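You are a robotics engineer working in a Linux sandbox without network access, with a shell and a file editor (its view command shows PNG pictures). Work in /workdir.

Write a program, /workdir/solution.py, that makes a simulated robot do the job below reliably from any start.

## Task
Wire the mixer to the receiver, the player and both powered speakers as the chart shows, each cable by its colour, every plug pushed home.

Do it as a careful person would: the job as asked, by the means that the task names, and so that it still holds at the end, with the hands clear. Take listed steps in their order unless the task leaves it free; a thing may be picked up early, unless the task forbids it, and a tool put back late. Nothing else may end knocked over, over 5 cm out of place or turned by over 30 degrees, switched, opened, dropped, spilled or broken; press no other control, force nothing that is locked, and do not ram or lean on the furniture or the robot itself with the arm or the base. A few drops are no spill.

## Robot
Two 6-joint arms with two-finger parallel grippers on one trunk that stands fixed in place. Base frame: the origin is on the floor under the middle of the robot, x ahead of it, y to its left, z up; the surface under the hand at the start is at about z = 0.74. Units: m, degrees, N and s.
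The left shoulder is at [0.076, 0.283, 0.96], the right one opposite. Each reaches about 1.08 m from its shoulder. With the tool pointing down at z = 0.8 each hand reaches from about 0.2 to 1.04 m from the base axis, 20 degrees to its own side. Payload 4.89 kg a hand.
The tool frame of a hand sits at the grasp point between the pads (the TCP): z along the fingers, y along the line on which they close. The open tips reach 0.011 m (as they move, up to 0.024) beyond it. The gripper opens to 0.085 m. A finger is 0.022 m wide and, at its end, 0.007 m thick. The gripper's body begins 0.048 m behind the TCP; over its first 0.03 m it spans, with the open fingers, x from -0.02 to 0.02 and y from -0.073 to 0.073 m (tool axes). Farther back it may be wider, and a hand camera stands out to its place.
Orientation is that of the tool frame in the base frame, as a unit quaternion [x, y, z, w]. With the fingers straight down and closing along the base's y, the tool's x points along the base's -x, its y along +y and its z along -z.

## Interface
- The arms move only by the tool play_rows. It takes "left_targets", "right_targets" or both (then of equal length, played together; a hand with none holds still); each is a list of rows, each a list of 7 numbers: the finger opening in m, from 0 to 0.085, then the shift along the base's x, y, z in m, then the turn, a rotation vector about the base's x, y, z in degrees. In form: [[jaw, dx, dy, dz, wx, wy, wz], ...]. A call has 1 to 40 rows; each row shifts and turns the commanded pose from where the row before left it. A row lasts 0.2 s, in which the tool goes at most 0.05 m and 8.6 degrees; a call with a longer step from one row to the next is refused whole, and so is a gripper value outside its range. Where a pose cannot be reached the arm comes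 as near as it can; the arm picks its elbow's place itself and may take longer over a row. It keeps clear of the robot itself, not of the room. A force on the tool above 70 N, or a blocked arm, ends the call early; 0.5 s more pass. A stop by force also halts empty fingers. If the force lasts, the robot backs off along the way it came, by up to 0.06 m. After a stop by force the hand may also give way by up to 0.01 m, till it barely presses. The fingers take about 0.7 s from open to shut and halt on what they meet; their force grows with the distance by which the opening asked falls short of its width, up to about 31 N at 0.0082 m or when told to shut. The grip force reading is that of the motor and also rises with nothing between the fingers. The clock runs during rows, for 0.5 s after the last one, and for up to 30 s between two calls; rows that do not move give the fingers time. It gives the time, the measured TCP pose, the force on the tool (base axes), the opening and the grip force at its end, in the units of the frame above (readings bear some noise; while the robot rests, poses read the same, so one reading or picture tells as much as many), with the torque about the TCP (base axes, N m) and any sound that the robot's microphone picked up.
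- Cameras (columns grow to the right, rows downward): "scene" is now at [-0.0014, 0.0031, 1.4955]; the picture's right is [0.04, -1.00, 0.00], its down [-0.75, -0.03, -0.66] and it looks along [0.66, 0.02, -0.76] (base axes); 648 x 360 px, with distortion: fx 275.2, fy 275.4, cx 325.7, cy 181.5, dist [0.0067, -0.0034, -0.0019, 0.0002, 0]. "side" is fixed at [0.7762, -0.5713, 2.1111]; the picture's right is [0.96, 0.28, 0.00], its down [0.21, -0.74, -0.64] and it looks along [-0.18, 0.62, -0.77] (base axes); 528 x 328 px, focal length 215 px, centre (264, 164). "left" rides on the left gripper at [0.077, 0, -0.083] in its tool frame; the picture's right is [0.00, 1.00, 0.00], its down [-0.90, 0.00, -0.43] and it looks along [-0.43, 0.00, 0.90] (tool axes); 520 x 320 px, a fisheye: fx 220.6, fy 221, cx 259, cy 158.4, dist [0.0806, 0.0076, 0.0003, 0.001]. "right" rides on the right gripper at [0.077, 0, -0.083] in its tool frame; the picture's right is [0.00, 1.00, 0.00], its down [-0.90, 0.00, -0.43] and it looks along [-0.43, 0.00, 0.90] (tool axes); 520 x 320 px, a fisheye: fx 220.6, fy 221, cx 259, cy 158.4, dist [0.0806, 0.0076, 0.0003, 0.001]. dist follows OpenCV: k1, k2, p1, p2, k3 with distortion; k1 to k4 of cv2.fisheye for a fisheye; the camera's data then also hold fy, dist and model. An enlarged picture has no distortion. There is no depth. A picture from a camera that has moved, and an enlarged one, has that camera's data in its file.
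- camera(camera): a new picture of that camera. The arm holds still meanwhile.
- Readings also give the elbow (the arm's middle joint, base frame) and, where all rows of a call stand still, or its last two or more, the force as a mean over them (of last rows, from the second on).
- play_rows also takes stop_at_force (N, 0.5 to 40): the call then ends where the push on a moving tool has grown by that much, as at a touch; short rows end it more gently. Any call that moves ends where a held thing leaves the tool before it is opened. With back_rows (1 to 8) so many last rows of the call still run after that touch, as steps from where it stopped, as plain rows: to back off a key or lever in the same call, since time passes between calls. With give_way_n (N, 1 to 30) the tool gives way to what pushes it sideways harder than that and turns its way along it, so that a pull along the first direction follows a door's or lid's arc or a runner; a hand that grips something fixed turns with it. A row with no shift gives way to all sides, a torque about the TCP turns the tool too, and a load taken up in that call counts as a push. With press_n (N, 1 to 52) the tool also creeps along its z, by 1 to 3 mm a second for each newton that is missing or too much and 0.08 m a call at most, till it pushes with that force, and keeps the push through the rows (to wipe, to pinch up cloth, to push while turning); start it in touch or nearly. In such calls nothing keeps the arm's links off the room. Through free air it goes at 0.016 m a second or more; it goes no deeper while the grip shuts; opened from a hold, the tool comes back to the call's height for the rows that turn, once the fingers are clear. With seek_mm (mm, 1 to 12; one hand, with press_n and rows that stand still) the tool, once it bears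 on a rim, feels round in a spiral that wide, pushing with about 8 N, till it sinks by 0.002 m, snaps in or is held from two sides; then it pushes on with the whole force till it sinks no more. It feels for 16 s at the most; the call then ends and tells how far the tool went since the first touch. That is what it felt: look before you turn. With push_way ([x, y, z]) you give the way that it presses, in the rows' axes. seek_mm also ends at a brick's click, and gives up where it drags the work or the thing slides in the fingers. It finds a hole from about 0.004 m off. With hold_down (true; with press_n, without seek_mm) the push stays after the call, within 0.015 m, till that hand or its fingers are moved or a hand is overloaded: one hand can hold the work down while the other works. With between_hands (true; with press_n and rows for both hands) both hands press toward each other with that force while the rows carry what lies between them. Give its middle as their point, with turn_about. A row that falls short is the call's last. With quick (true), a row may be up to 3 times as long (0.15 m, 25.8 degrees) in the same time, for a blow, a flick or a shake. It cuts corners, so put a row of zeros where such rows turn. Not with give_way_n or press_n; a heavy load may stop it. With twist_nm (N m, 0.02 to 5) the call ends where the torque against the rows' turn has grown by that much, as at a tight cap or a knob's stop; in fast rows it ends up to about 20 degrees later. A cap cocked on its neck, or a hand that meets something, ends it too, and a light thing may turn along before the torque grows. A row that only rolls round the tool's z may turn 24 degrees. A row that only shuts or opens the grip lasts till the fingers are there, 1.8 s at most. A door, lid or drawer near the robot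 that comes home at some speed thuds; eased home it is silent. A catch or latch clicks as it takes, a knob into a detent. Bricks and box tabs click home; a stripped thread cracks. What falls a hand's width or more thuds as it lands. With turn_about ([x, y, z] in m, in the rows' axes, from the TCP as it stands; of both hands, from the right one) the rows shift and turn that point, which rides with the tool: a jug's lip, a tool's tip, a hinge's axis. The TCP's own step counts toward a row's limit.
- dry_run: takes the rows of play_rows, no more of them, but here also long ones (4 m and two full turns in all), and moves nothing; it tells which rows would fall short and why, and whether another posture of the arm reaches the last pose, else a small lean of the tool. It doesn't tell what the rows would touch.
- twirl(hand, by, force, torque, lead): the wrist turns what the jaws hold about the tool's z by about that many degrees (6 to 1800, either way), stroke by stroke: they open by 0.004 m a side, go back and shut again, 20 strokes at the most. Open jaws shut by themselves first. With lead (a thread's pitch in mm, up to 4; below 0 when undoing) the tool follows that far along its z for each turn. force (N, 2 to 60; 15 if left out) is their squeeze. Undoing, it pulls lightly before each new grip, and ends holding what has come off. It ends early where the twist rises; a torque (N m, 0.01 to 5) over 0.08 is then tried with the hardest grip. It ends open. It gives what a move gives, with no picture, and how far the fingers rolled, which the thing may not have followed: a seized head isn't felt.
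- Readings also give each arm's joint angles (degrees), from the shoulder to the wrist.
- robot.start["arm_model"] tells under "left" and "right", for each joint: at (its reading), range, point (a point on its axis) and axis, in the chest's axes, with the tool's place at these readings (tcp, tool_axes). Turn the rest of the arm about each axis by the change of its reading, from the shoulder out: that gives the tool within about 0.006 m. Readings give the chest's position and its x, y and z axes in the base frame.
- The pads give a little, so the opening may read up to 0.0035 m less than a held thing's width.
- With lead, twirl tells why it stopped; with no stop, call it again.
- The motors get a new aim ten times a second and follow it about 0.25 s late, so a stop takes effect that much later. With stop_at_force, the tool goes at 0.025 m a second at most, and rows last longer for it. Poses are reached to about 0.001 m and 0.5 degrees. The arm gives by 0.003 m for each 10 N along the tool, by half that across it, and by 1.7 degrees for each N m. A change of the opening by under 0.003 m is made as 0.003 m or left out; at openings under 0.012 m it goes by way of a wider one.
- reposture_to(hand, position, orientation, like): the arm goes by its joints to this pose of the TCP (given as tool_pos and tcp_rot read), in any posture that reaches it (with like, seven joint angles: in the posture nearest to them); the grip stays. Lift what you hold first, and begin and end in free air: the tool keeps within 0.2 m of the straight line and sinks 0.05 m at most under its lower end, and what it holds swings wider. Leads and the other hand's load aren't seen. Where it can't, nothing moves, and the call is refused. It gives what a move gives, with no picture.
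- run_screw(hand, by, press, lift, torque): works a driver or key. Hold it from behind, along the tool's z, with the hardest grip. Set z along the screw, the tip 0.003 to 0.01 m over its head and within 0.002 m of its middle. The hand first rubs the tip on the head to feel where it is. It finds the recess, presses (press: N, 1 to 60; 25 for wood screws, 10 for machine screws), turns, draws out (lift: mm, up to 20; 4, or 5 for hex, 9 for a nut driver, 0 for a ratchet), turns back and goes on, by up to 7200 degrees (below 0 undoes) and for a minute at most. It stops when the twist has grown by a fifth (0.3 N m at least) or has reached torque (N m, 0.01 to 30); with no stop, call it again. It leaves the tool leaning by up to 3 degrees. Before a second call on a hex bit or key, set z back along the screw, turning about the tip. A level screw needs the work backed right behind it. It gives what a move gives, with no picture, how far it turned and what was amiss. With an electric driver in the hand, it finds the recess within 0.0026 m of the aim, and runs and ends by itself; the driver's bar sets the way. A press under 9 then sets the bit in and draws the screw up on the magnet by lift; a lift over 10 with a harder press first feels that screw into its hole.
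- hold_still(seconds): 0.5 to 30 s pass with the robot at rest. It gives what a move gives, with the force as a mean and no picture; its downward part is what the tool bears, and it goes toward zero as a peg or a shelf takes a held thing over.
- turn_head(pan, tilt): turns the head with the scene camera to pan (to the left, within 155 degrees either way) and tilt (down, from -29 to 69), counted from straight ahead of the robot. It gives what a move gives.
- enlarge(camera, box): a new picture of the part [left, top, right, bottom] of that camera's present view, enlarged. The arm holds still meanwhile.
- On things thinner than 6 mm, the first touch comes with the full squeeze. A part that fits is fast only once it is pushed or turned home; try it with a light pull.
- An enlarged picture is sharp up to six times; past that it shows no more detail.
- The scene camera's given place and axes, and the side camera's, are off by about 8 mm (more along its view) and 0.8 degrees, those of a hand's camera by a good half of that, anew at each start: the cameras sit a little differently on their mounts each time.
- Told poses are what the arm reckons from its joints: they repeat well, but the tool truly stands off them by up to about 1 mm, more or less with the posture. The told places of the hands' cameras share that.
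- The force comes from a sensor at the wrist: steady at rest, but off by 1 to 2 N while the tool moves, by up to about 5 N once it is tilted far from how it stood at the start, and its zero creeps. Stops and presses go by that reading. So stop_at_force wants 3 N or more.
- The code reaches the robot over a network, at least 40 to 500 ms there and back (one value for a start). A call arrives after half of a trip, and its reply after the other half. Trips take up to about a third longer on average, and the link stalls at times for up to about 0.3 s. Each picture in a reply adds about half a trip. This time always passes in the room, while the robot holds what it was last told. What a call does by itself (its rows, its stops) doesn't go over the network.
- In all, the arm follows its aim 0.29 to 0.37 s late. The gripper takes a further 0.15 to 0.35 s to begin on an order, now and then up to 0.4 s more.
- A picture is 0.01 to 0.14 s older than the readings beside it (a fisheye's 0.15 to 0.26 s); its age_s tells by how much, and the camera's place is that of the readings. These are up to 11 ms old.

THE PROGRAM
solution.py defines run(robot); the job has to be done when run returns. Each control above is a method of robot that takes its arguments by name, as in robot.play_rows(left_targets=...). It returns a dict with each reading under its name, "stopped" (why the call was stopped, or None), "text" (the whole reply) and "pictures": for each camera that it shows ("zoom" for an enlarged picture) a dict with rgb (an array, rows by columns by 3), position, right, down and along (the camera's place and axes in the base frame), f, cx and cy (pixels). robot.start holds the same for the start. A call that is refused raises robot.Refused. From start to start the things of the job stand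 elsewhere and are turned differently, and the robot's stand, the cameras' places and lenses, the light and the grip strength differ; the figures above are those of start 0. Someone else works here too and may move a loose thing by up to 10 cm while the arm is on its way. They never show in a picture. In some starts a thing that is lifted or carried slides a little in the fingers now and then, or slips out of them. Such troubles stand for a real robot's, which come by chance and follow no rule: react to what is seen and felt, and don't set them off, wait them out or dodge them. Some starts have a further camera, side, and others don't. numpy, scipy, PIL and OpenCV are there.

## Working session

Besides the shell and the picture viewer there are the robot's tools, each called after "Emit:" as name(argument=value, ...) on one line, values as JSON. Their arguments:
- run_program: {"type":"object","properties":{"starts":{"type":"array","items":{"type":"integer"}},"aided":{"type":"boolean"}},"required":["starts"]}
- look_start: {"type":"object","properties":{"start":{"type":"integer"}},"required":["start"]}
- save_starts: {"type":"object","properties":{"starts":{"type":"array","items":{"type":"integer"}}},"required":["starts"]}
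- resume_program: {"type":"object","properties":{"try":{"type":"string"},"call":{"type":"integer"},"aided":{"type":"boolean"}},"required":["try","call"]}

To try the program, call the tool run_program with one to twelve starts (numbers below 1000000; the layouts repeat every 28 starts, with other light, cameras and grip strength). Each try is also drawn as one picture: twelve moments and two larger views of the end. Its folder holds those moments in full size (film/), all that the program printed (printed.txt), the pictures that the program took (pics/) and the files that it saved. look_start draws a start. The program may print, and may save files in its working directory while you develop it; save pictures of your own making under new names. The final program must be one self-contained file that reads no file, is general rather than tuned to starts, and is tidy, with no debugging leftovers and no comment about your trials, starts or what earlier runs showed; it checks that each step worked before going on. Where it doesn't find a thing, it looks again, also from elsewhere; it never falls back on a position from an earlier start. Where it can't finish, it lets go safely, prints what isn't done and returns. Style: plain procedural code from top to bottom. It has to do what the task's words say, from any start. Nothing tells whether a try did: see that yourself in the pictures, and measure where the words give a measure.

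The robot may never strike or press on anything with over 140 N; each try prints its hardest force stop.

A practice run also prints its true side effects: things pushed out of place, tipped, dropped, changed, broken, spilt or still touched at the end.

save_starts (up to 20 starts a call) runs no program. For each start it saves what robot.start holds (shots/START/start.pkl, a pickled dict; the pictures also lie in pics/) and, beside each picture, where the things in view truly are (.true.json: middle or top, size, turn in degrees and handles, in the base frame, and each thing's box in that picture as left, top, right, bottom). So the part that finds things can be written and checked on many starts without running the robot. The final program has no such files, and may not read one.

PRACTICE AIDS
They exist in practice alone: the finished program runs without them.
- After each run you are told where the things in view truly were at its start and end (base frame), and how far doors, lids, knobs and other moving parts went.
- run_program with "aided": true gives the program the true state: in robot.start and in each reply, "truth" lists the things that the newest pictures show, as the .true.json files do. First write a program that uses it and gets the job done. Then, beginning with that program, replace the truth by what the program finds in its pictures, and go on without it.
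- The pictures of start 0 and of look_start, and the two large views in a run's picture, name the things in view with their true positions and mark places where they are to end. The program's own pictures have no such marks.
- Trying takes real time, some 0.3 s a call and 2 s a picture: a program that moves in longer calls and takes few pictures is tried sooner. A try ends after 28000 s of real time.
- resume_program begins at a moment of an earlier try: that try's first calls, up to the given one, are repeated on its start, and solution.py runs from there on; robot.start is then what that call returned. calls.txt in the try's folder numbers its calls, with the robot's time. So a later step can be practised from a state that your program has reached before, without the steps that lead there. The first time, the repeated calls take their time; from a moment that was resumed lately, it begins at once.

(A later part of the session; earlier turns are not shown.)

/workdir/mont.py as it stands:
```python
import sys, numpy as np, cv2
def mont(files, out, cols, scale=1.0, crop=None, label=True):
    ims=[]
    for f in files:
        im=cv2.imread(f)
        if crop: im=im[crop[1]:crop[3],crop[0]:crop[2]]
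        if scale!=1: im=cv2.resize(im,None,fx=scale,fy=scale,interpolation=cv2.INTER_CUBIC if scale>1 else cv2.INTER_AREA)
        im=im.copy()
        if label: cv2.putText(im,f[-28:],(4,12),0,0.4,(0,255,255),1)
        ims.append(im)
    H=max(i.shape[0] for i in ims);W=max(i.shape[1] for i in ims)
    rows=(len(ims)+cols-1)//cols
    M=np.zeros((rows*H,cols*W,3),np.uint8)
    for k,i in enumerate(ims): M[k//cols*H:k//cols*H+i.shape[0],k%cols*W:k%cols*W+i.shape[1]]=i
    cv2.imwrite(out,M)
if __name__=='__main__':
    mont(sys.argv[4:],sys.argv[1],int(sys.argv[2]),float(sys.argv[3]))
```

```bash
cd /workdir; python3 -c "
import pickle,json,glob,numpy as np
for i in range(28):
    T={}
    for f in glob.glob(f'/workdir/shots/{i}/pics/*.true.json'):
        for t in json.load(open(f))['things']:
            if 'demo' in t['name']: T[t['name']]=t
    for t in T.values(): print(i,{k:v for k,v in t.items() if k!='box'})
"
python3 -c "
from mont import *
mont([f'shots/{i}/pics/000_{c}.png' for i in range(2,14) for c in ('right','left')],'v/a.png',4,0.95)
mont([f'shots/{i}/pics/000_{c}.png' for i in range(14,28) for c in ('right','left')],'v/b.png',4,0.9)
"
```

```text
0 {'name': 'demo mixer right output', 'centre': [0.577, -0.07, 0.78], 'moves': 'slides', 'axis': [0.0, 0.0, 1.0], 'now': -0.0, 'shut_open': [0.0, 0.0]}
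1 {'name': 'demo mixer right output', 'centre': [0.627, -0.07, 0.78], 'moves': 'slides', 'axis': [0.0, 0.0, 1.0], 'now': -0.0, 'shut_open': [0.0, 0.0]}
2 {'name': 'left demo speaker input', 'centre': [0.736, 0.255, 0.845], 'moves': 'slides', 'axis': [-1.0, 0.0, 0.0], 'now': 0.0, 'shut_open': [0.0, 0.0]}
3 {'name': 'left demo speaker input', 'centre': [0.786, 0.355, 0.845], 'moves': 'slides', 'axis': [-1.0, 0.0, 0.0], 'now': 0.0, 'shut_open': [0.0, 0.0]}
4 {'name': 'demo mixer channel one socket', 'centre': [0.677, 0.23, 0.78], 'moves': 'slides', 'axis': [0.0, 0.0, 1.0], 'now': -0.0, 'shut_open': [0.0, 0.0]}
5 {'name': 'demo mixer right output', 'centre': [0.577, -0.02, 0.78], 'moves': 'slides', 'axis': [0.0, 0.0, 1.0], 'now': -0.0, 'shut_open': [0.0, 0.0]}
6 {'name': 'demo mixer right output', 'centre': [0.727, -0.12, 0.78], 'moves': 'slides', 'axis': [0.0, 0.0, 1.0], 'now': -0.0, 'shut_open': [0.0, 0.0]}
7 {'name': 'left demo speaker input', 'centre': [0.836, 0.405, 0.845], 'moves': 'slides', 'axis': [-1.0, 0.0, 0.0], 'now': 0.0, 'shut_open': [0.0, 0.0]}
8 {'name': 'right demo speaker input', 'centre': [0.736, -0.395, 0.845], 'moves': 'slides', 'axis': [-1.0, 0.0, 0.0], 'now': 0.0, 'shut_open': [0.0, 0.0]}
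9 {'name': 'left demo speaker input', 'centre': [0.786, 0.305, 0.845], 'moves': 'slides', 'axis': [-1.0, 0.0, 0.0], 'now': 0.0, 'shut_open': [0.0, 0.0]}
10 {'name': 'left demo speaker input', 'centre': [0.836, 0.355, 0.845], 'moves': 'slides', 'axis': [-1.0, 0.0, 0.0], 'now': 0.0, 'shut_open': [0.0, 0.0]}
11 {'name': 'left demo speaker input', 'centre': [0.886, 0.355, 0.845], 'moves': 'slides', 'axis': [-1.0, 0.0, 0.0], 'now': 0.0, 'shut_open': [0.0, 0.0]}
12 {'name': 'demo mixer right output', 'centre': [0.727, -0.17, 0.78], 'moves': 'slides', 'axis': [0.0, 0.0, 1.0], 'now': -0.0, 'shut_open': [0.0, 0.0]}
13 {'name': 'left demo speaker link output', 'centre': [0.836, 0.345, 0.845], 'moves': 'slides', 'axis': [-1.0, 0.0, 0.0], 'now': 0.0, 'shut_open': [0.0, 0.0]}
14 {'name': 'demo mixer right output', 'centre': [0.727, 0.03, 0.78], 'moves': 'slides', 'axis': [0.0, 0.0, 1.0], 'now': -0.0, 'shut_open': [0.0, 0.0]}
15 {'name': 'left demo speaker input', 'centre': [0.736, 0.305, 0.845], 'moves': 'slides', 'axis': [-1.0, 0.0, 0.0], 'now': 0.0, 'shut_open': [0.0, 0.0]}
16 {'name': 'demo mixer right output', 'centre': [0.677, -0.02, 0.78], 'moves': 'slides', 'axis': [0.0, 0.0, 1.0], 'now': -0.0, 'shut_open': [0.0, 0.0]}
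17 {'name': 'left demo speaker input', 'centre': [0.786, 0.305, 0.845], 'moves': 'slides', 'axis': [-1.0, 0.0, 0.0], 'now': 0.0, 'shut_open': [0.0, 0.0]}
18 {'name': 'left demo speaker input', 'centre': [0.836, 0.405, 0.845], 'moves': 'slides', 'axis': [-1.0, 0.0, 0.0], 'now': 0.0, 'shut_open': [0.0, 0.0]}
19 {'name': 'demo mixer right output', 'centre': [0.627, -0.02, 0.78], 'moves': 'slides', 'axis': [0.0, 0.0, 1.0], 'now': -0.0, 'shut_open': [0.0, 0.0]}
20 {'name': 'right demo speaker input', 'centre': [0.836, -0.195, 0.845], 'moves': 'slides', 'axis': [-1.0, 0.0, 0.0], 'now': 0.0, 'shut_open': [0.0, 0.0]}
21 {'name': 'left demo speaker input', 'centre': [0.836, 0.305, 0.845], 'moves': 'slides', 'axis': [-1.0, 0.0, 0.0], 'now': 0.0, 'shut_open': [0.0, 0.0]}
22 {'name': 'demo mixer right output', 'centre': [0.627, -0.17, 0.78], 'moves': 'slides', 'axis': [0.0, 0.0, 1.0], 'now': -0.0, 'shut_open': [0.0, 0.0]}
23 {'name': 'demo mixer channel one socket', 'centre': [0.627, 0.13, 0.78], 'moves': 'slides', 'axis': [0.0, 0.0, 1.0], 'now': -0.0, 'shut_open': [0.0, 0.0]}
24 {'name': 'demo mixer right output', 'centre': [0.627, 0.03, 0.78], 'moves': 'slides', 'axis': [0.0, 0.0, 1.0], 'now': -0.0, 'shut_open': [0.0, 0.0]}
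25 {'name': 'left demo speaker input', 'centre': [0.836, 0.405, 0.845], 'moves': 'slides', 'axis': [-1.0, 0.0, 0.0], 'now': 0.0, 'shut_open': [0.0, 0.0]}
26 {'name': 'demo mixer right output', 'centre': [0.727, -0.07, 0.78], 'moves': 'slides', 'axis': [0.0, 0.0, 1.0], 'now': -0.0, 'shut_open': [0.0, 0.0]}
26 {'name': 'demo mixer left output', 'centre': [0.727, -0.03, 0.78], 'moves': 'slides', 'axis': [0.0, 0.0, 1.0], 'now': -0.0, 'shut_open': [0.0, 0.0]}
26 {'name': 'right demo speaker input', 'centre': [0.936, -0.295, 0.845], 'moves': 'slides', 'axis': [-1.0, 0.0, 0.0], 'now': 0.0, 'shut_open': [0.0, 0.0]}
27 {'name': 'left demo speaker link output', 'centre': [0.836, 0.295, 0.845], 'moves': 'slides', 'axis': [-1.0, 0.0, 0.0], 'now': 0.0, 'shut_open': [0.0, 0.0]}
```

View /workdir/v/a.png

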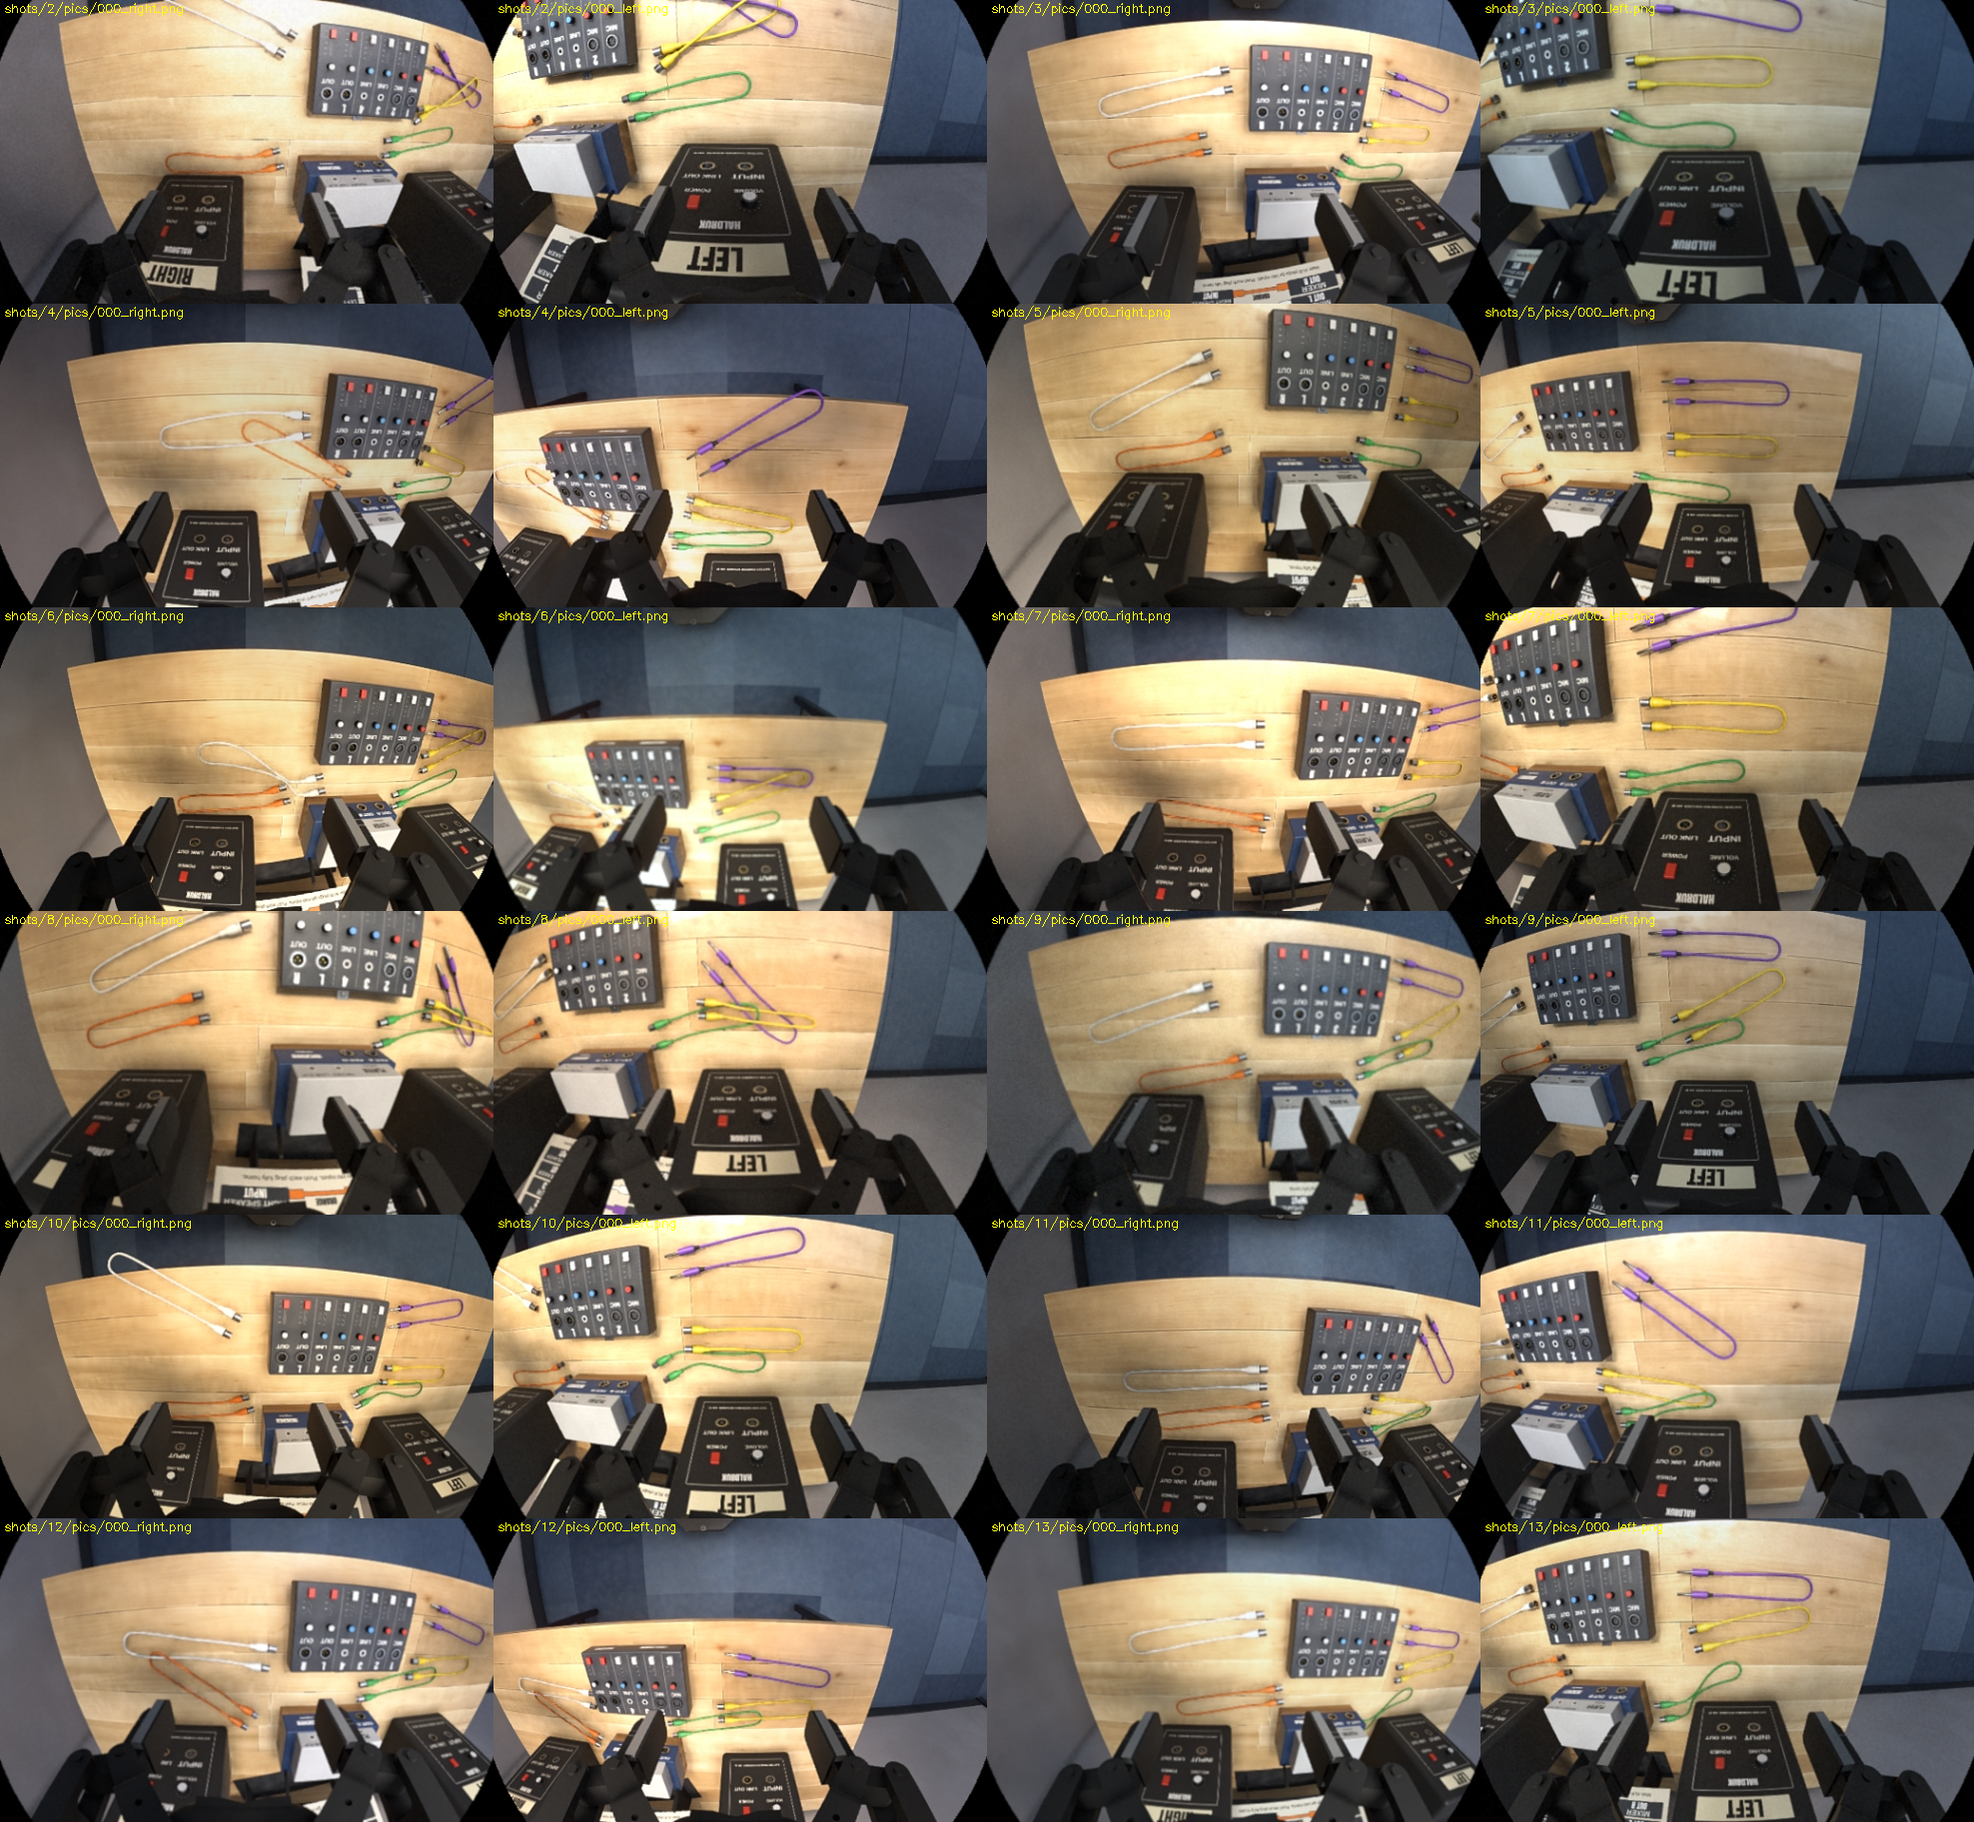

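View /workdir/v/b.png

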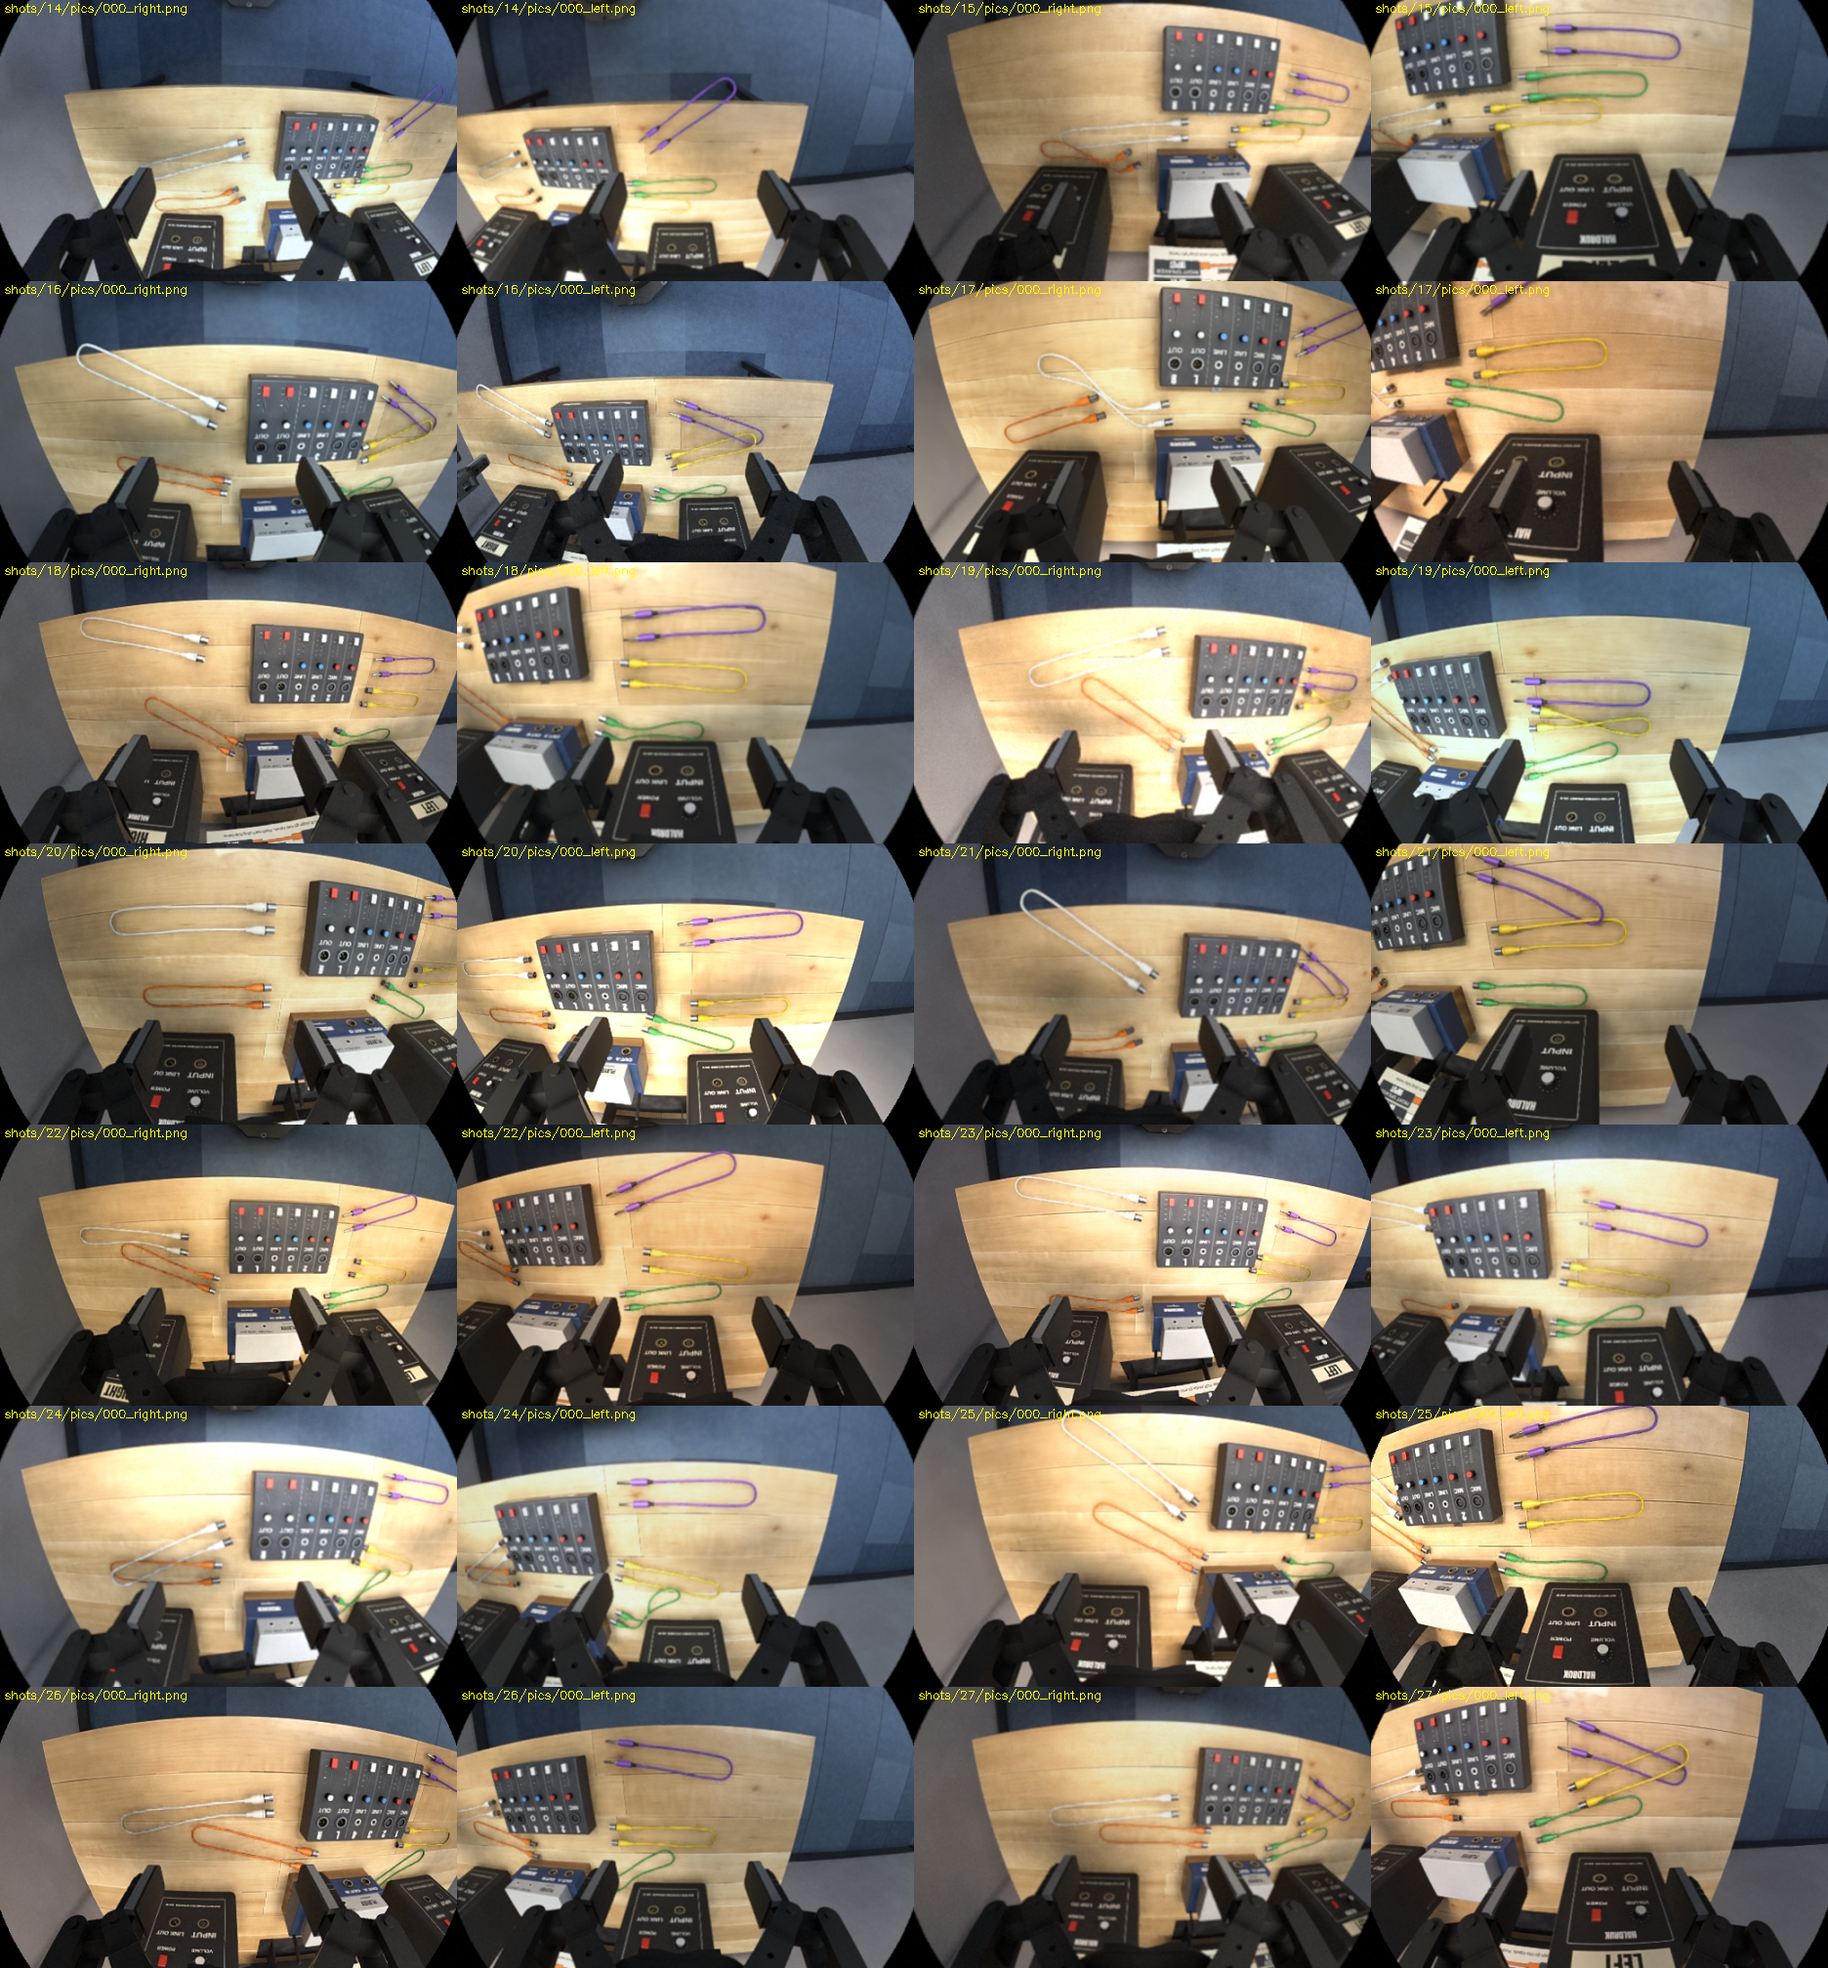

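```bash
cd /workdir; cat > lib0.py <<'E'
import numpy as np, cv2, pickle, time
from scipy.spatial.transform import Rotation as Rot
np.set_printoptions(precision=4, suppress=True, linewidth=200)
S = {}
def upd(r):
    S['r'] = r
    return r
def pose(h):
    r = S['r']
    return np.array(r[h+'_tool_pos']), Rot.from_quat(r[h+'_tcp_rot']).as_matrix()
def rv(ax, deg):
    ax=np.array(ax,float); return Rot.from_rotvec(ax/np.linalg.norm(ax)*np.radians(deg)).as_matrix()
DOWN = np.diag([-1.,1,-1])
JAW = {'left':0.085,'right':0.085}
def move(robot, h, p=None, R=None, jaw=None, step=0.045, turn=8.0, **kw):
    p0, R0 = pose(h)
    p = p0 if p is None else np.array(p,float); R = R0 if R is None else R
    if jaw is not None: JAW[h]=jaw
    w = np.degrees(Rot.from_matrix(R@R0.T).as_rotvec())
    n = max(1,int(np.ceil(max(np.linalg.norm(p-p0)/step, np.linalg.norm(w)/turn))))
    rows=[[JAW[h],*((p-p0)/n),*(w/n)] for _ in range(n)]
    for i in range(0,n,40):
        r=upd(robot.play_rows(**{h+'_targets':[[float(x) for x in q] for q in rows[i:i+40]]},**kw))
        if r['stopped']: print('STOP',r['stopped']); break
    p1,R1=pose(h)
    print('move',h,p,'err',(p1-p)*1000,np.degrees(Rot.from_matrix(R@R1.T).as_rotvec()),'F',r[h+'_ft_force'],'q',r[h+'_joint angles'],'t',r['time_s'])
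    return r
def campose(target, along, dist, roll_right):
    """tool pose so that the hand camera looks along 'along' at target from dist"""
    a=np.array(along,float);a/=np.linalg.norm(a)
    y=np.array(roll_right,float);y-=a*(a@y);y/=np.linalg.norm(y)
    d=np.cross(a,y)
    Cw=np.stack([y,d,a],1)
    Ct=np.array([[0,1,0],[-0.9034,0,-0.4288],[-0.4288,0,0.9034]]).T
    R=Cw@Ct.T
    u,s,vt=np.linalg.svd(R);R=u@vt
    return np.array(target)-a*dist-R@np.array([0.077,0,-0.083]),R
E
cat lib0.py > solution.py; cat >> solution.py <<'E'
def run(robot):
    upd(robot.start)
    print([t['name'] for t in robot.start['truth']] if isinstance(robot.start['truth'],list) else robot.start['truth'])
    r=move(robot,'right',[0.5,-0.4,1.05])
    print(r['text']); print(r.keys(), r['pictures'].keys())
    r=robot.enlarge(camera='scene',box=[285,5,425,110]); print(r['text']); print(r.keys(), {k:(v if k!='rgb' else v.shape) for k,v in r['pictures']['zoom'].items()})
    r=robot.enlarge(camera='scene',box=[290,110,380,180])
    r=robot.enlarge(camera='scene',box=[275,175,370,240])
    # mixer sockets
    p,R=campose([0.577,0.03,0.78],[0,0,-1],0.16,[0,1,0])
    move(robot,'left',[0.55,0.2,1.05]); move(robot,'left',p,R)
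    r=robot.camera(camera='left'); print(r['text'])
    for b in ([110,110,210,210],[210,110,310,210],[310,110,410,210]):
        r=robot.enlarge(camera='left',box=b); print({k:(v if k!='rgb' else v.shape) for k,v in r['pictures']['zoom'].items()})
        print([ (t['name'],t['centre']) for t in r['truth'] if 'demo' in t['name']])
    # yellow plugs
    p,R=campose([0.637,0.234,0.75],[0,0,-1],0.15,[0,1,0])
    move(robot,'left',p+[0,0,0.06],R);move(robot,'left',p,R)
    r=robot.enlarge(camera='left',box=[200,100,320,220])
    p,R=campose([0.54,0.244,0.75],[0,0,-1],0.15,[0,1,0])
    move(robot,'left',p,R)
    r=robot.enlarge(camera='left',box=[190,90,330,230])
    move(robot,'left',p+[0,0,0.15],R)
    p,R=campose([0.637,0.21,0.75],[0,1,-0.9],0.2,[1,0,0])
    p,R=campose([0.637,0.21,0.75],[0,1,-0.9],0.2,[-1,0,0])
    move(robot,'left',p+[0,0,0.1],R); move(robot,'left',p,R)
    r=robot.enlarge(camera='left',box=[215,120,305,200])
    move(robot,'left',p+[0,0,0.15],R)
    p,R=campose([0.786,0.325,0.845],[1,0,-0.25],0.17,[0,1,0])
    p,R=campose([0.786,0.325,0.845],[1,0,-0.5],0.17,[0,-1,0])
    print(robot.dry_run(left_targets=[[0.085,*map(float,p-pose('left')[0]),*map(float,np.degrees(Rot.from_matrix(R@pose('left')[1].T).as_rotvec()))]])['text'])
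E
```

```text
(no output)
```

Emit:
run_program(starts=[0], aided=true)

```text
start 0: the program ran to its end; ended at 25 s after 21 calls; force stops 0; side effects: none; picture: runs/003_start0/film.png
truly, at the start (base frame, m): white cable middle [0.714, -0.254, 0.743]; white female plug middle [0.66, -0.1, 0.749], turned -175.0 degrees; white male plug middle [0.701, -0.092, 0.749], turned 19.0 degrees; orange cable middle [0.743, -0.336, 0.744]; orange female plug middle [0.7, -0.208, 0.749], turned -169.0 degrees; orange male plug middle [0.737, -0.191, 0.749], turned 148.0 degrees; yellow cable middle [0.653, 0.36, 0.743]; yellow female plug middle [0.617, 0.237, 0.749], turned 25.0 degrees; yellow male plug middle [0.658, 0.231, 0.749], turned 137.0 degrees; green cable middle [0.76, 0.305, 0.743]; green female plug middle [0.74, 0.198, 0.749], turned -9.0 degrees; green male plug middle [0.777, 0.177, 0.749], turned 9.0 degrees; purple cable middle [0.559, 0.379, 0.743]; purple jack plug middle [0.518, 0.248, 0.747], turned 9.0 degrees; purple jack plug middle [0.559, 0.241, 0.747], turned 156.0 degrees; demo mixer right output middle [0.577, -0.07, 0.78], slid to -0.0 (shut 0.0, open 0.0)
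truly, at the end (base frame, m): white cable middle [0.714, -0.254, 0.743]; white female plug middle [0.66, -0.1, 0.749], turned -175.0 degrees; white male plug middle [0.701, -0.092, 0.749], turned 19.0 degrees; orange cable middle [0.743, -0.336, 0.744]; orange female plug middle [0.7, -0.208, 0.749], turned -169.0 degrees; orange male plug middle [0.737, -0.191, 0.749], turned 148.0 degrees; yellow cable middle [0.653, 0.36, 0.743]; yellow female plug middle [0.617, 0.237, 0.749], turned 25.0 degrees; yellow male plug middle [0.658, 0.231, 0.749], turned 137.0 degrees; green cable middle [0.76, 0.305, 0.743]; green female plug middle [0.74, 0.198, 0.749], turned -9.0 degrees; green male plug middle [0.777, 0.177, 0.749], turned 9.0 degrees; purple cable middle [0.559, 0.379, 0.743]; purple jack plug middle [0.518, 0.248, 0.747], turned 9.0 degrees; purple jack plug middle [0.559, 0.241, 0.747], turned 156.0 degrees; demo mixer channel one socket middle [0.577, 0.13, 0.78], slid to -0.0 (shut 0.0, open 0.0)
truly, parts that move: demo mixer right output slides from 0 (shut) to 0 (open) mm: -0 at the start, -0 to -0 on the way, -0 at the end; left demo speaker input slides from 0 (shut) to 0 (open) mm: 0 at the start, 0 to 0 on the way, 0 at the end; demo mixer channel one socket slides from 0 (shut) to 0 (open) mm: -0 at the start, -0 to -0 on the way, -0 at the end; demo mixer left output slides from 0 (shut) to 0 (open) mm: -0 at the start, -0 to -0 on the way, -0 at the end; demo mixer channel two socket slides from 0 (shut) to 0 (open) mm: -0 at the start, -0 to -0 on the way, -0 at the end
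.6, 91.3, 81.2, 18.7] t 7.6
taken
{'position': array([0.5766, 0.03  , 0.9399]), 'right': array([ 0.0004,  1.    , -0.0024]), 'down': array([ 1.    , -0.0004,  0.0016]), 'along': array([ 0.0016, -0.0024, -1.    ]), 'f': 943.5, 'cx': 731.8, 'cy': 251.7, 'age_s': 0.251, 'rgb': (520, 520, 3)}
[('demo mixer left output', [0.577, -0.03, 0.78])]
{'position': array([0.5766, 0.03  , 0.9399]), 'right': array([ 0.0004,  1.    , -0.0024]), 'down': array([ 1.    , -0.0004,  0.0017]), 'along': array([ 0.0017, -0.0024, -1.    ]), 'f': 1117.4, 'cx': 254.4, 'cy': 251.1, 'age_s': 0.241, 'rgb': (520, 520, 3)}
[('demo mixer channel two socket', [0.577, 0.09, 0.78])]
{'position': array([0.5766, 0.03  , 0.9399]), 'right': array([ 0.0004,  1.    , -0.0024]), 'down': array([ 1.    , -0.0004,  0.0017]), 'along': array([ 0.0017, -0.0024, -1.    ]), 'f': 938.0, 'cx': -219.9, 'cy': 251.8, 'age_s': 0.244, 'rgb': (520, 520, 3)}
[('demo mixer channel two socket', [0.577, 0.09, 0.78])]
STOP stopped in row 5 (left hand): the arm was blocked (hand on something outside); the commanded pose is now the measured one
move left [0.671 0.234 0.852] err [-14.7714 -40.5     -2.2003] [ 0.4754 -0.2628  1.0675] F [-0.6, -2.0, 1.6] q [7.4, 41.3, 0.0, 74.2, 90.1, 86.8, 5.5] t 11.5
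STOP stopped in row 2 (left hand): the arm was blocked (hand on something outside); the commanded pose is now the measured one
move left [0.671 0.234 0.792] err [ -9.0714 -39.2     53.8997] [0.3163 1.2658 1.9253] F [-1.3, -2.8, 2.7] q [7.4, 41.5, 0.0, 74.5, 91.9, 87.4, 5.0] t 12.7
move left [0.574 0.244 0.792] err [ 0.8286  0.4    -1.2003] [-0.0504  0.2095 -0.2236] F [-1.0, -1.7, 0.8] q [3.8, 34.7, 0.0, 96.3, 105.8, 88.3, 3.6] t 14.7
move left [0.574 0.244 0.942] err [-0.2714  0.2     0.5997] [-0.0252 -0.014  -0.1117] F [-0.3, -1.3, 0.7] q [3.8, 24.0, 0.0, 87.6, 86.2, 88.3, 3.6] t 16.9
move left [0.637  0.1643 0.9368] err [ 0.5    -0.0424 -0.0957] [ 0.3669 -0.1112  0.143 ] F [0.3, 0.4, 1.6] q [19.5, 28.5, 0.0, 85.4, 106.2, 110.9, 110.7] t 20.4
move left [0.637  0.1643 0.8368] err [ 0.1    -0.0424  0.8043] [-0.0621 -0.0636  0.318 ] F [-0.2, 0.1, 1.7] q [19.7, 35.3, 0.0, 91.0, 118.4, 111.3, 110.9] t 21.9
move left [0.637  0.1643 0.9868] err [-0.3     0.3576 -0.2957] [ 0.1127  0.1748 -0.0477] F [0.3, -0.4, 1.5] q [19.6, 26.1, 0.0, 81.4, 99.5, 111.2, 111.3] t 24.1
left hand would fall short: row 1 (row 1: joint 6 at its end (1 is at the shoulder); short by 0.009 m and 6.0 degrees; another posture of the arm reaches the last pose)
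```

```bash
cd /workdir; ls runs/003_start0 runs/003_start0/*/; head -c 7000 runs/003_start0/printed.txt; cat runs/003_start0/calls.txt | cut -c1-200
```

```text
runs/003_start0:
calls.txt
film
film.png
pics
printed.txt
solution.py

runs/003_start0/film/:
00_0s.png
01_0s.png
02_5s.png
03_5s.png
04_11s.png
05_11s.png
06_17s.png
07_17s.png
08_22s.png
09_22s.png
10_25s.png
11_25s.png

runs/003_start0/pics/:
000_left.json
000_left.png
000_right.json
000_right.png
000_scene.json
000_scene.png
000_side.json
000_side.png
002_zoom.json
002_zoom.png
003_zoom.json
003_zoom.png
004_zoom.json
004_zoom.png
008_left.json
008_left.png
009_zoom.json
009_zoom.png
010_zoom.json
010_zoom.png
011_zoom.json
011_zoom.png
015_zoom.json
015_zoom.png
017_zoom.json
017_zoom.png
023_zoom.json
023_zoom.png
['white cable', 'white female plug', 'white male plug', 'orange cable', 'orange female plug', 'orange male plug', 'yellow cable', 'yellow female plug', 'yellow male plug', 'green cable', 'green female plug', 'green male plug', 'purple cable', 'purple jack plug', 'purple jack plug', 'demo mixer right output']
move right [ 0.5  -0.4   1.05] err [-0.3 -0.3 -0.7] [-0.3438  0.1146 -0.0003] F [-0.1, 0.2, 0.1] q [-15.3, -8.6, 0.0, 111.7, 103.2, 89.7, -15.3] t 2.0
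time_s: 2.0
left_tool_pos: [0.623, 0.3514, 1.1081]
left_tcp_rot: [0.0, 1.0, 0.0, 0.0]
left_ft_force: [-0.5, -0.5, -0.5]
left_torque: [0.07, -0.07, -0.02]
left_width: 0.0851
left_grasp_force: 0.0
left_joint angles: [-6.7, 8.1, 0.0, 86.4, 94.5, 90.0, -6.7]
left_elbow: [0.12, 0.4202, 1.381]
right_tool_pos: [0.4997, -0.4003, 1.0493]
right_tcp_rot: [0.0, 1.0, 0.003, 0.002]
right_ft_force: [-0.1, 0.2, 0.1]
right_torque: [-0.05, 0.0, -0.01]
right_width: 0.0851
right_grasp_force: 0.1
right_joint angles: [-15.3, -8.6, 0.0, 111.7, 103.2, 89.7, -15.3]
right_elbow: [0.0012, -0.3971, 1.3801]
right joints allow a turn about the tool's z of: [190.0, -160.0]
chest position: [0.0001, 0.0001, 0.9599]
chest axes: [[1.0, -0.0001, -0.0001], [0.0001, 1.0, 0.0], [0.0001, 0.0, 1.0]]
head pan, tilt: [2.1, 49.0]
dict_keys(['stopped', 'text', 'time_s', 'left_tool_pos', 'left_tcp_rot', 'left_ft_force', 'left_torque', 'left_width', 'left_grasp_force', 'left_joint angles', 'left_elbow', 'right_tool_pos', 'right_tcp_rot', 'right_ft_force', 'right_torque', 'right_width', 'right_grasp_force', 'right_joint angles', 'right_elbow', "right joints allow a turn about the tool's z of", 'chest position', 'chest axes', 'head pan, tilt', 'truth', 'pictures']) dict_keys([])
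3.45 times; it has an f, cx and cy of its own
dict_keys(['stopped', 'text', '3.45 times; it has an f, cx and cy of its own', 'truth', 'pictures']) {'position': array([-0.0013,  0.0031,  1.4955]), 'right': array([ 0.0371, -0.9993,  0.    ]), 'down': array([-0.7548, -0.028 , -0.6554]), 'along': array([ 0.6549,  0.0243, -0.7553]), 'f': 949.2, 'cx': 223.2, 'cy': 604.6, 'age_s': 0.022, 'rgb': (359, 648, 3)}
move left [0.55 0.2  1.05] err [0.  0.1 0. ] [-0.2292  0.1146 -0.1146] F [0.1, -0.4, 0.8] q [9.8, 5.2, 0.0, 98.2, 103.5, 90.2, 9.9] t 5.1
move left [0.611 0.03  0.832] err [-0.4714 -0.4    -0.4003] [ 0.1369 -0.014   0.0866] F [-0.5, -1.1, 0.3] q [20.7, 45.5, 0.0, 69.6, 91.3, 81.2, 18.7] t 7.6
taken
{'position': array([0.5766, 0.03  , 0.9399]), 'right': array([ 0.0004,  1.    , -0.0024]), 'down': array([ 1.    , -0.0004,  0.0016]), 'along': array([ 0.0016, -0.0024, -1.    ]), 'f': 943.5, 'cx': 731.8, 'cy': 251.7, 'age_s': 0.251, 'rgb': (520, 520, 3)}
[('demo mixer left output', [0.577, -0.03, 0.78])]
{'position': array([0.5766, 0.03  , 0.9399]), 'right': array([ 0.0004,  1.    , -0.0024]), 'down': array([ 1.    , -0.0004,  0.0017]), 'along': array([ 0.0017, -0.0024, -1.    ]), 'f': 1117.4, 'cx': 254.4, 'cy': 251.1, 'age_s': 0.241, 'rgb': (520, 520, 3)}
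[('demo mixer channel two socket', [0.577, 0.09, 0.78])]
{'position': array([0.5766, 0.03  , 0.9399]), 'right': array([ 0.0004,  1.    , -0.0024]), 'down': array([ 1.    , -0.0004,  0.0017]), 'along': array([ 0.0017, -0.0024, -1.    ]), 'f': 938.0, 'cx': -219.9, 'cy': 251.8, 'age_s': 0.244, 'rgb': (520, 520, 3)}
[('demo mixer channel two socket', [0.577, 0.09, 0.78])]
STOP stopped in row 5 (left hand): the arm was blocked (hand on something outside); the commanded pose is now the measured one
move left [0.671 0.234 0.852] err [-14.7714 -40.5     -2.2003] [ 0.4754 -0.2628  1.0675] F [-0.6, -2.0, 1.6] q [7.4, 41.3, 0.0, 74.2, 90.1, 86.8, 5.5] t 11.5
STOP stopped in row 2 (left hand): the arm was blocked (hand on something outside); the commanded pose is now the measured one
move left [0.671 0.234 0.792] err [ -9.0714 -39.2     53.8997] [0.3163 1.2658 1.9253] F [-1.3, -2.8, 2.7] q [7.4, 41.5, 0.0, 74.5, 91.9, 87.4, 5.0] t 12.7
move left [0.574 0.244 0.792] err [ 0.8286  0.4    -1.2003] [-0.0504  0.2095 -0.2236] F [-1.0, -1.7, 0.8] q [3.8, 34.7, 0.0, 96.3, 105.8, 88.3, 3.6] t 14.7
move left [0.574 0.244 0.942] err [-0.2714  0.2     0.5997] [-0.0252 -0.014  -0.1117] F [-0.3, -1.3, 0.7] q [3.8, 24.0, 0.0, 87.6, 86.2, 88.3, 3.6] t 16.9
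move left [0.637  0.1643 0.9368] err [ 0.5    -0.0424 -0.0957] [ 0.3669 -0.1112  0.143 ] F [0.3, 0.4, 1.6] q [19.5, 28.5, 0.0, 85.4, 106.2, 110.9, 110.7] t 20.4
move left [0.637  0.1643 0.8368] err [ 0.1    -0.0424  0.8043] [-0.0621 -0.0636  0.318 ] F [-0.2, 0.1, 1.7] q [19.7, 35.3, 0.0, 91.0, 118.4, 111.3, 110.9] t 21.9
move left [0.637  0.1643 0.9868] err [-0.3     0.3576 -0.2957] [ 0.1127  0.1748 -0.0477] F [0.3, -0.4, 1.5] q [19.6, 26.1, 0.0, 81.4, 99.5, 111.2, 111.3] t 24.1
left hand would fall short: row 1 (row 1: joint 6 at its end (1 is at the shoulder); short by 0.009 m and 6.0 degrees; another posture of the arm reaches the last pose)
1 2.0 s play_rows
2 2.3 s enlarge
3 2.8 s enlarge
4 3.3 s enlarge
5 5.1 s play_rows
6 7.6 s play_rows
7 7.9 s camera
8 8.4 s enlarge
9 8.9 s enlarge
10 9.3 s enlarge
11 11.5 s play_rows
12 12.7 s play_rows
13 13.0 s enlarge
14 14.7 s play_rows
15 15.0 s enlarge
16 16.9 s play_rows
17 20.4 s play_rows
18 21.9 s play_rows
19 22.2 s enlarge
20 24.1 s play_rows
21 24.4 s dry_run
```

View /workdir/runs/003_start0/film.png

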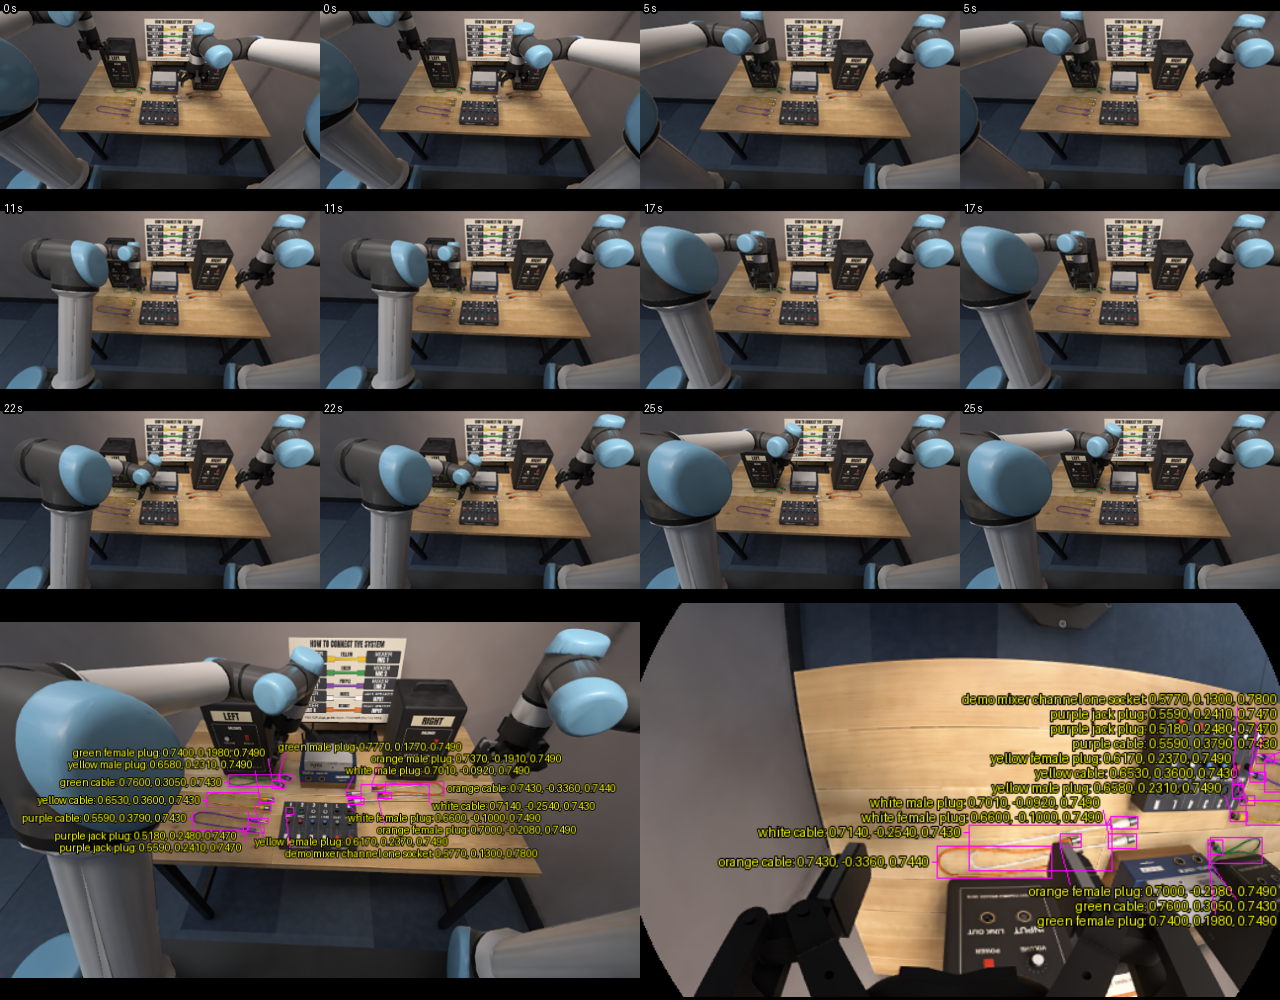

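```bash
cd /workdir; d=runs/003_start0/pics; python3 mont.py v/a.png 2 1.4 $d/002_zoom.png $d/003_zoom.png $d/004_zoom.png $d/008_left.png;  python3 mont.py v/b.png 3 1.2 $d/009_zoom.png $d/010_zoom.png $d/011_zoom.png $d/015_zoom.png $d/017_zoom.png $d/023_zoom.png
```

```text
(no output)
```

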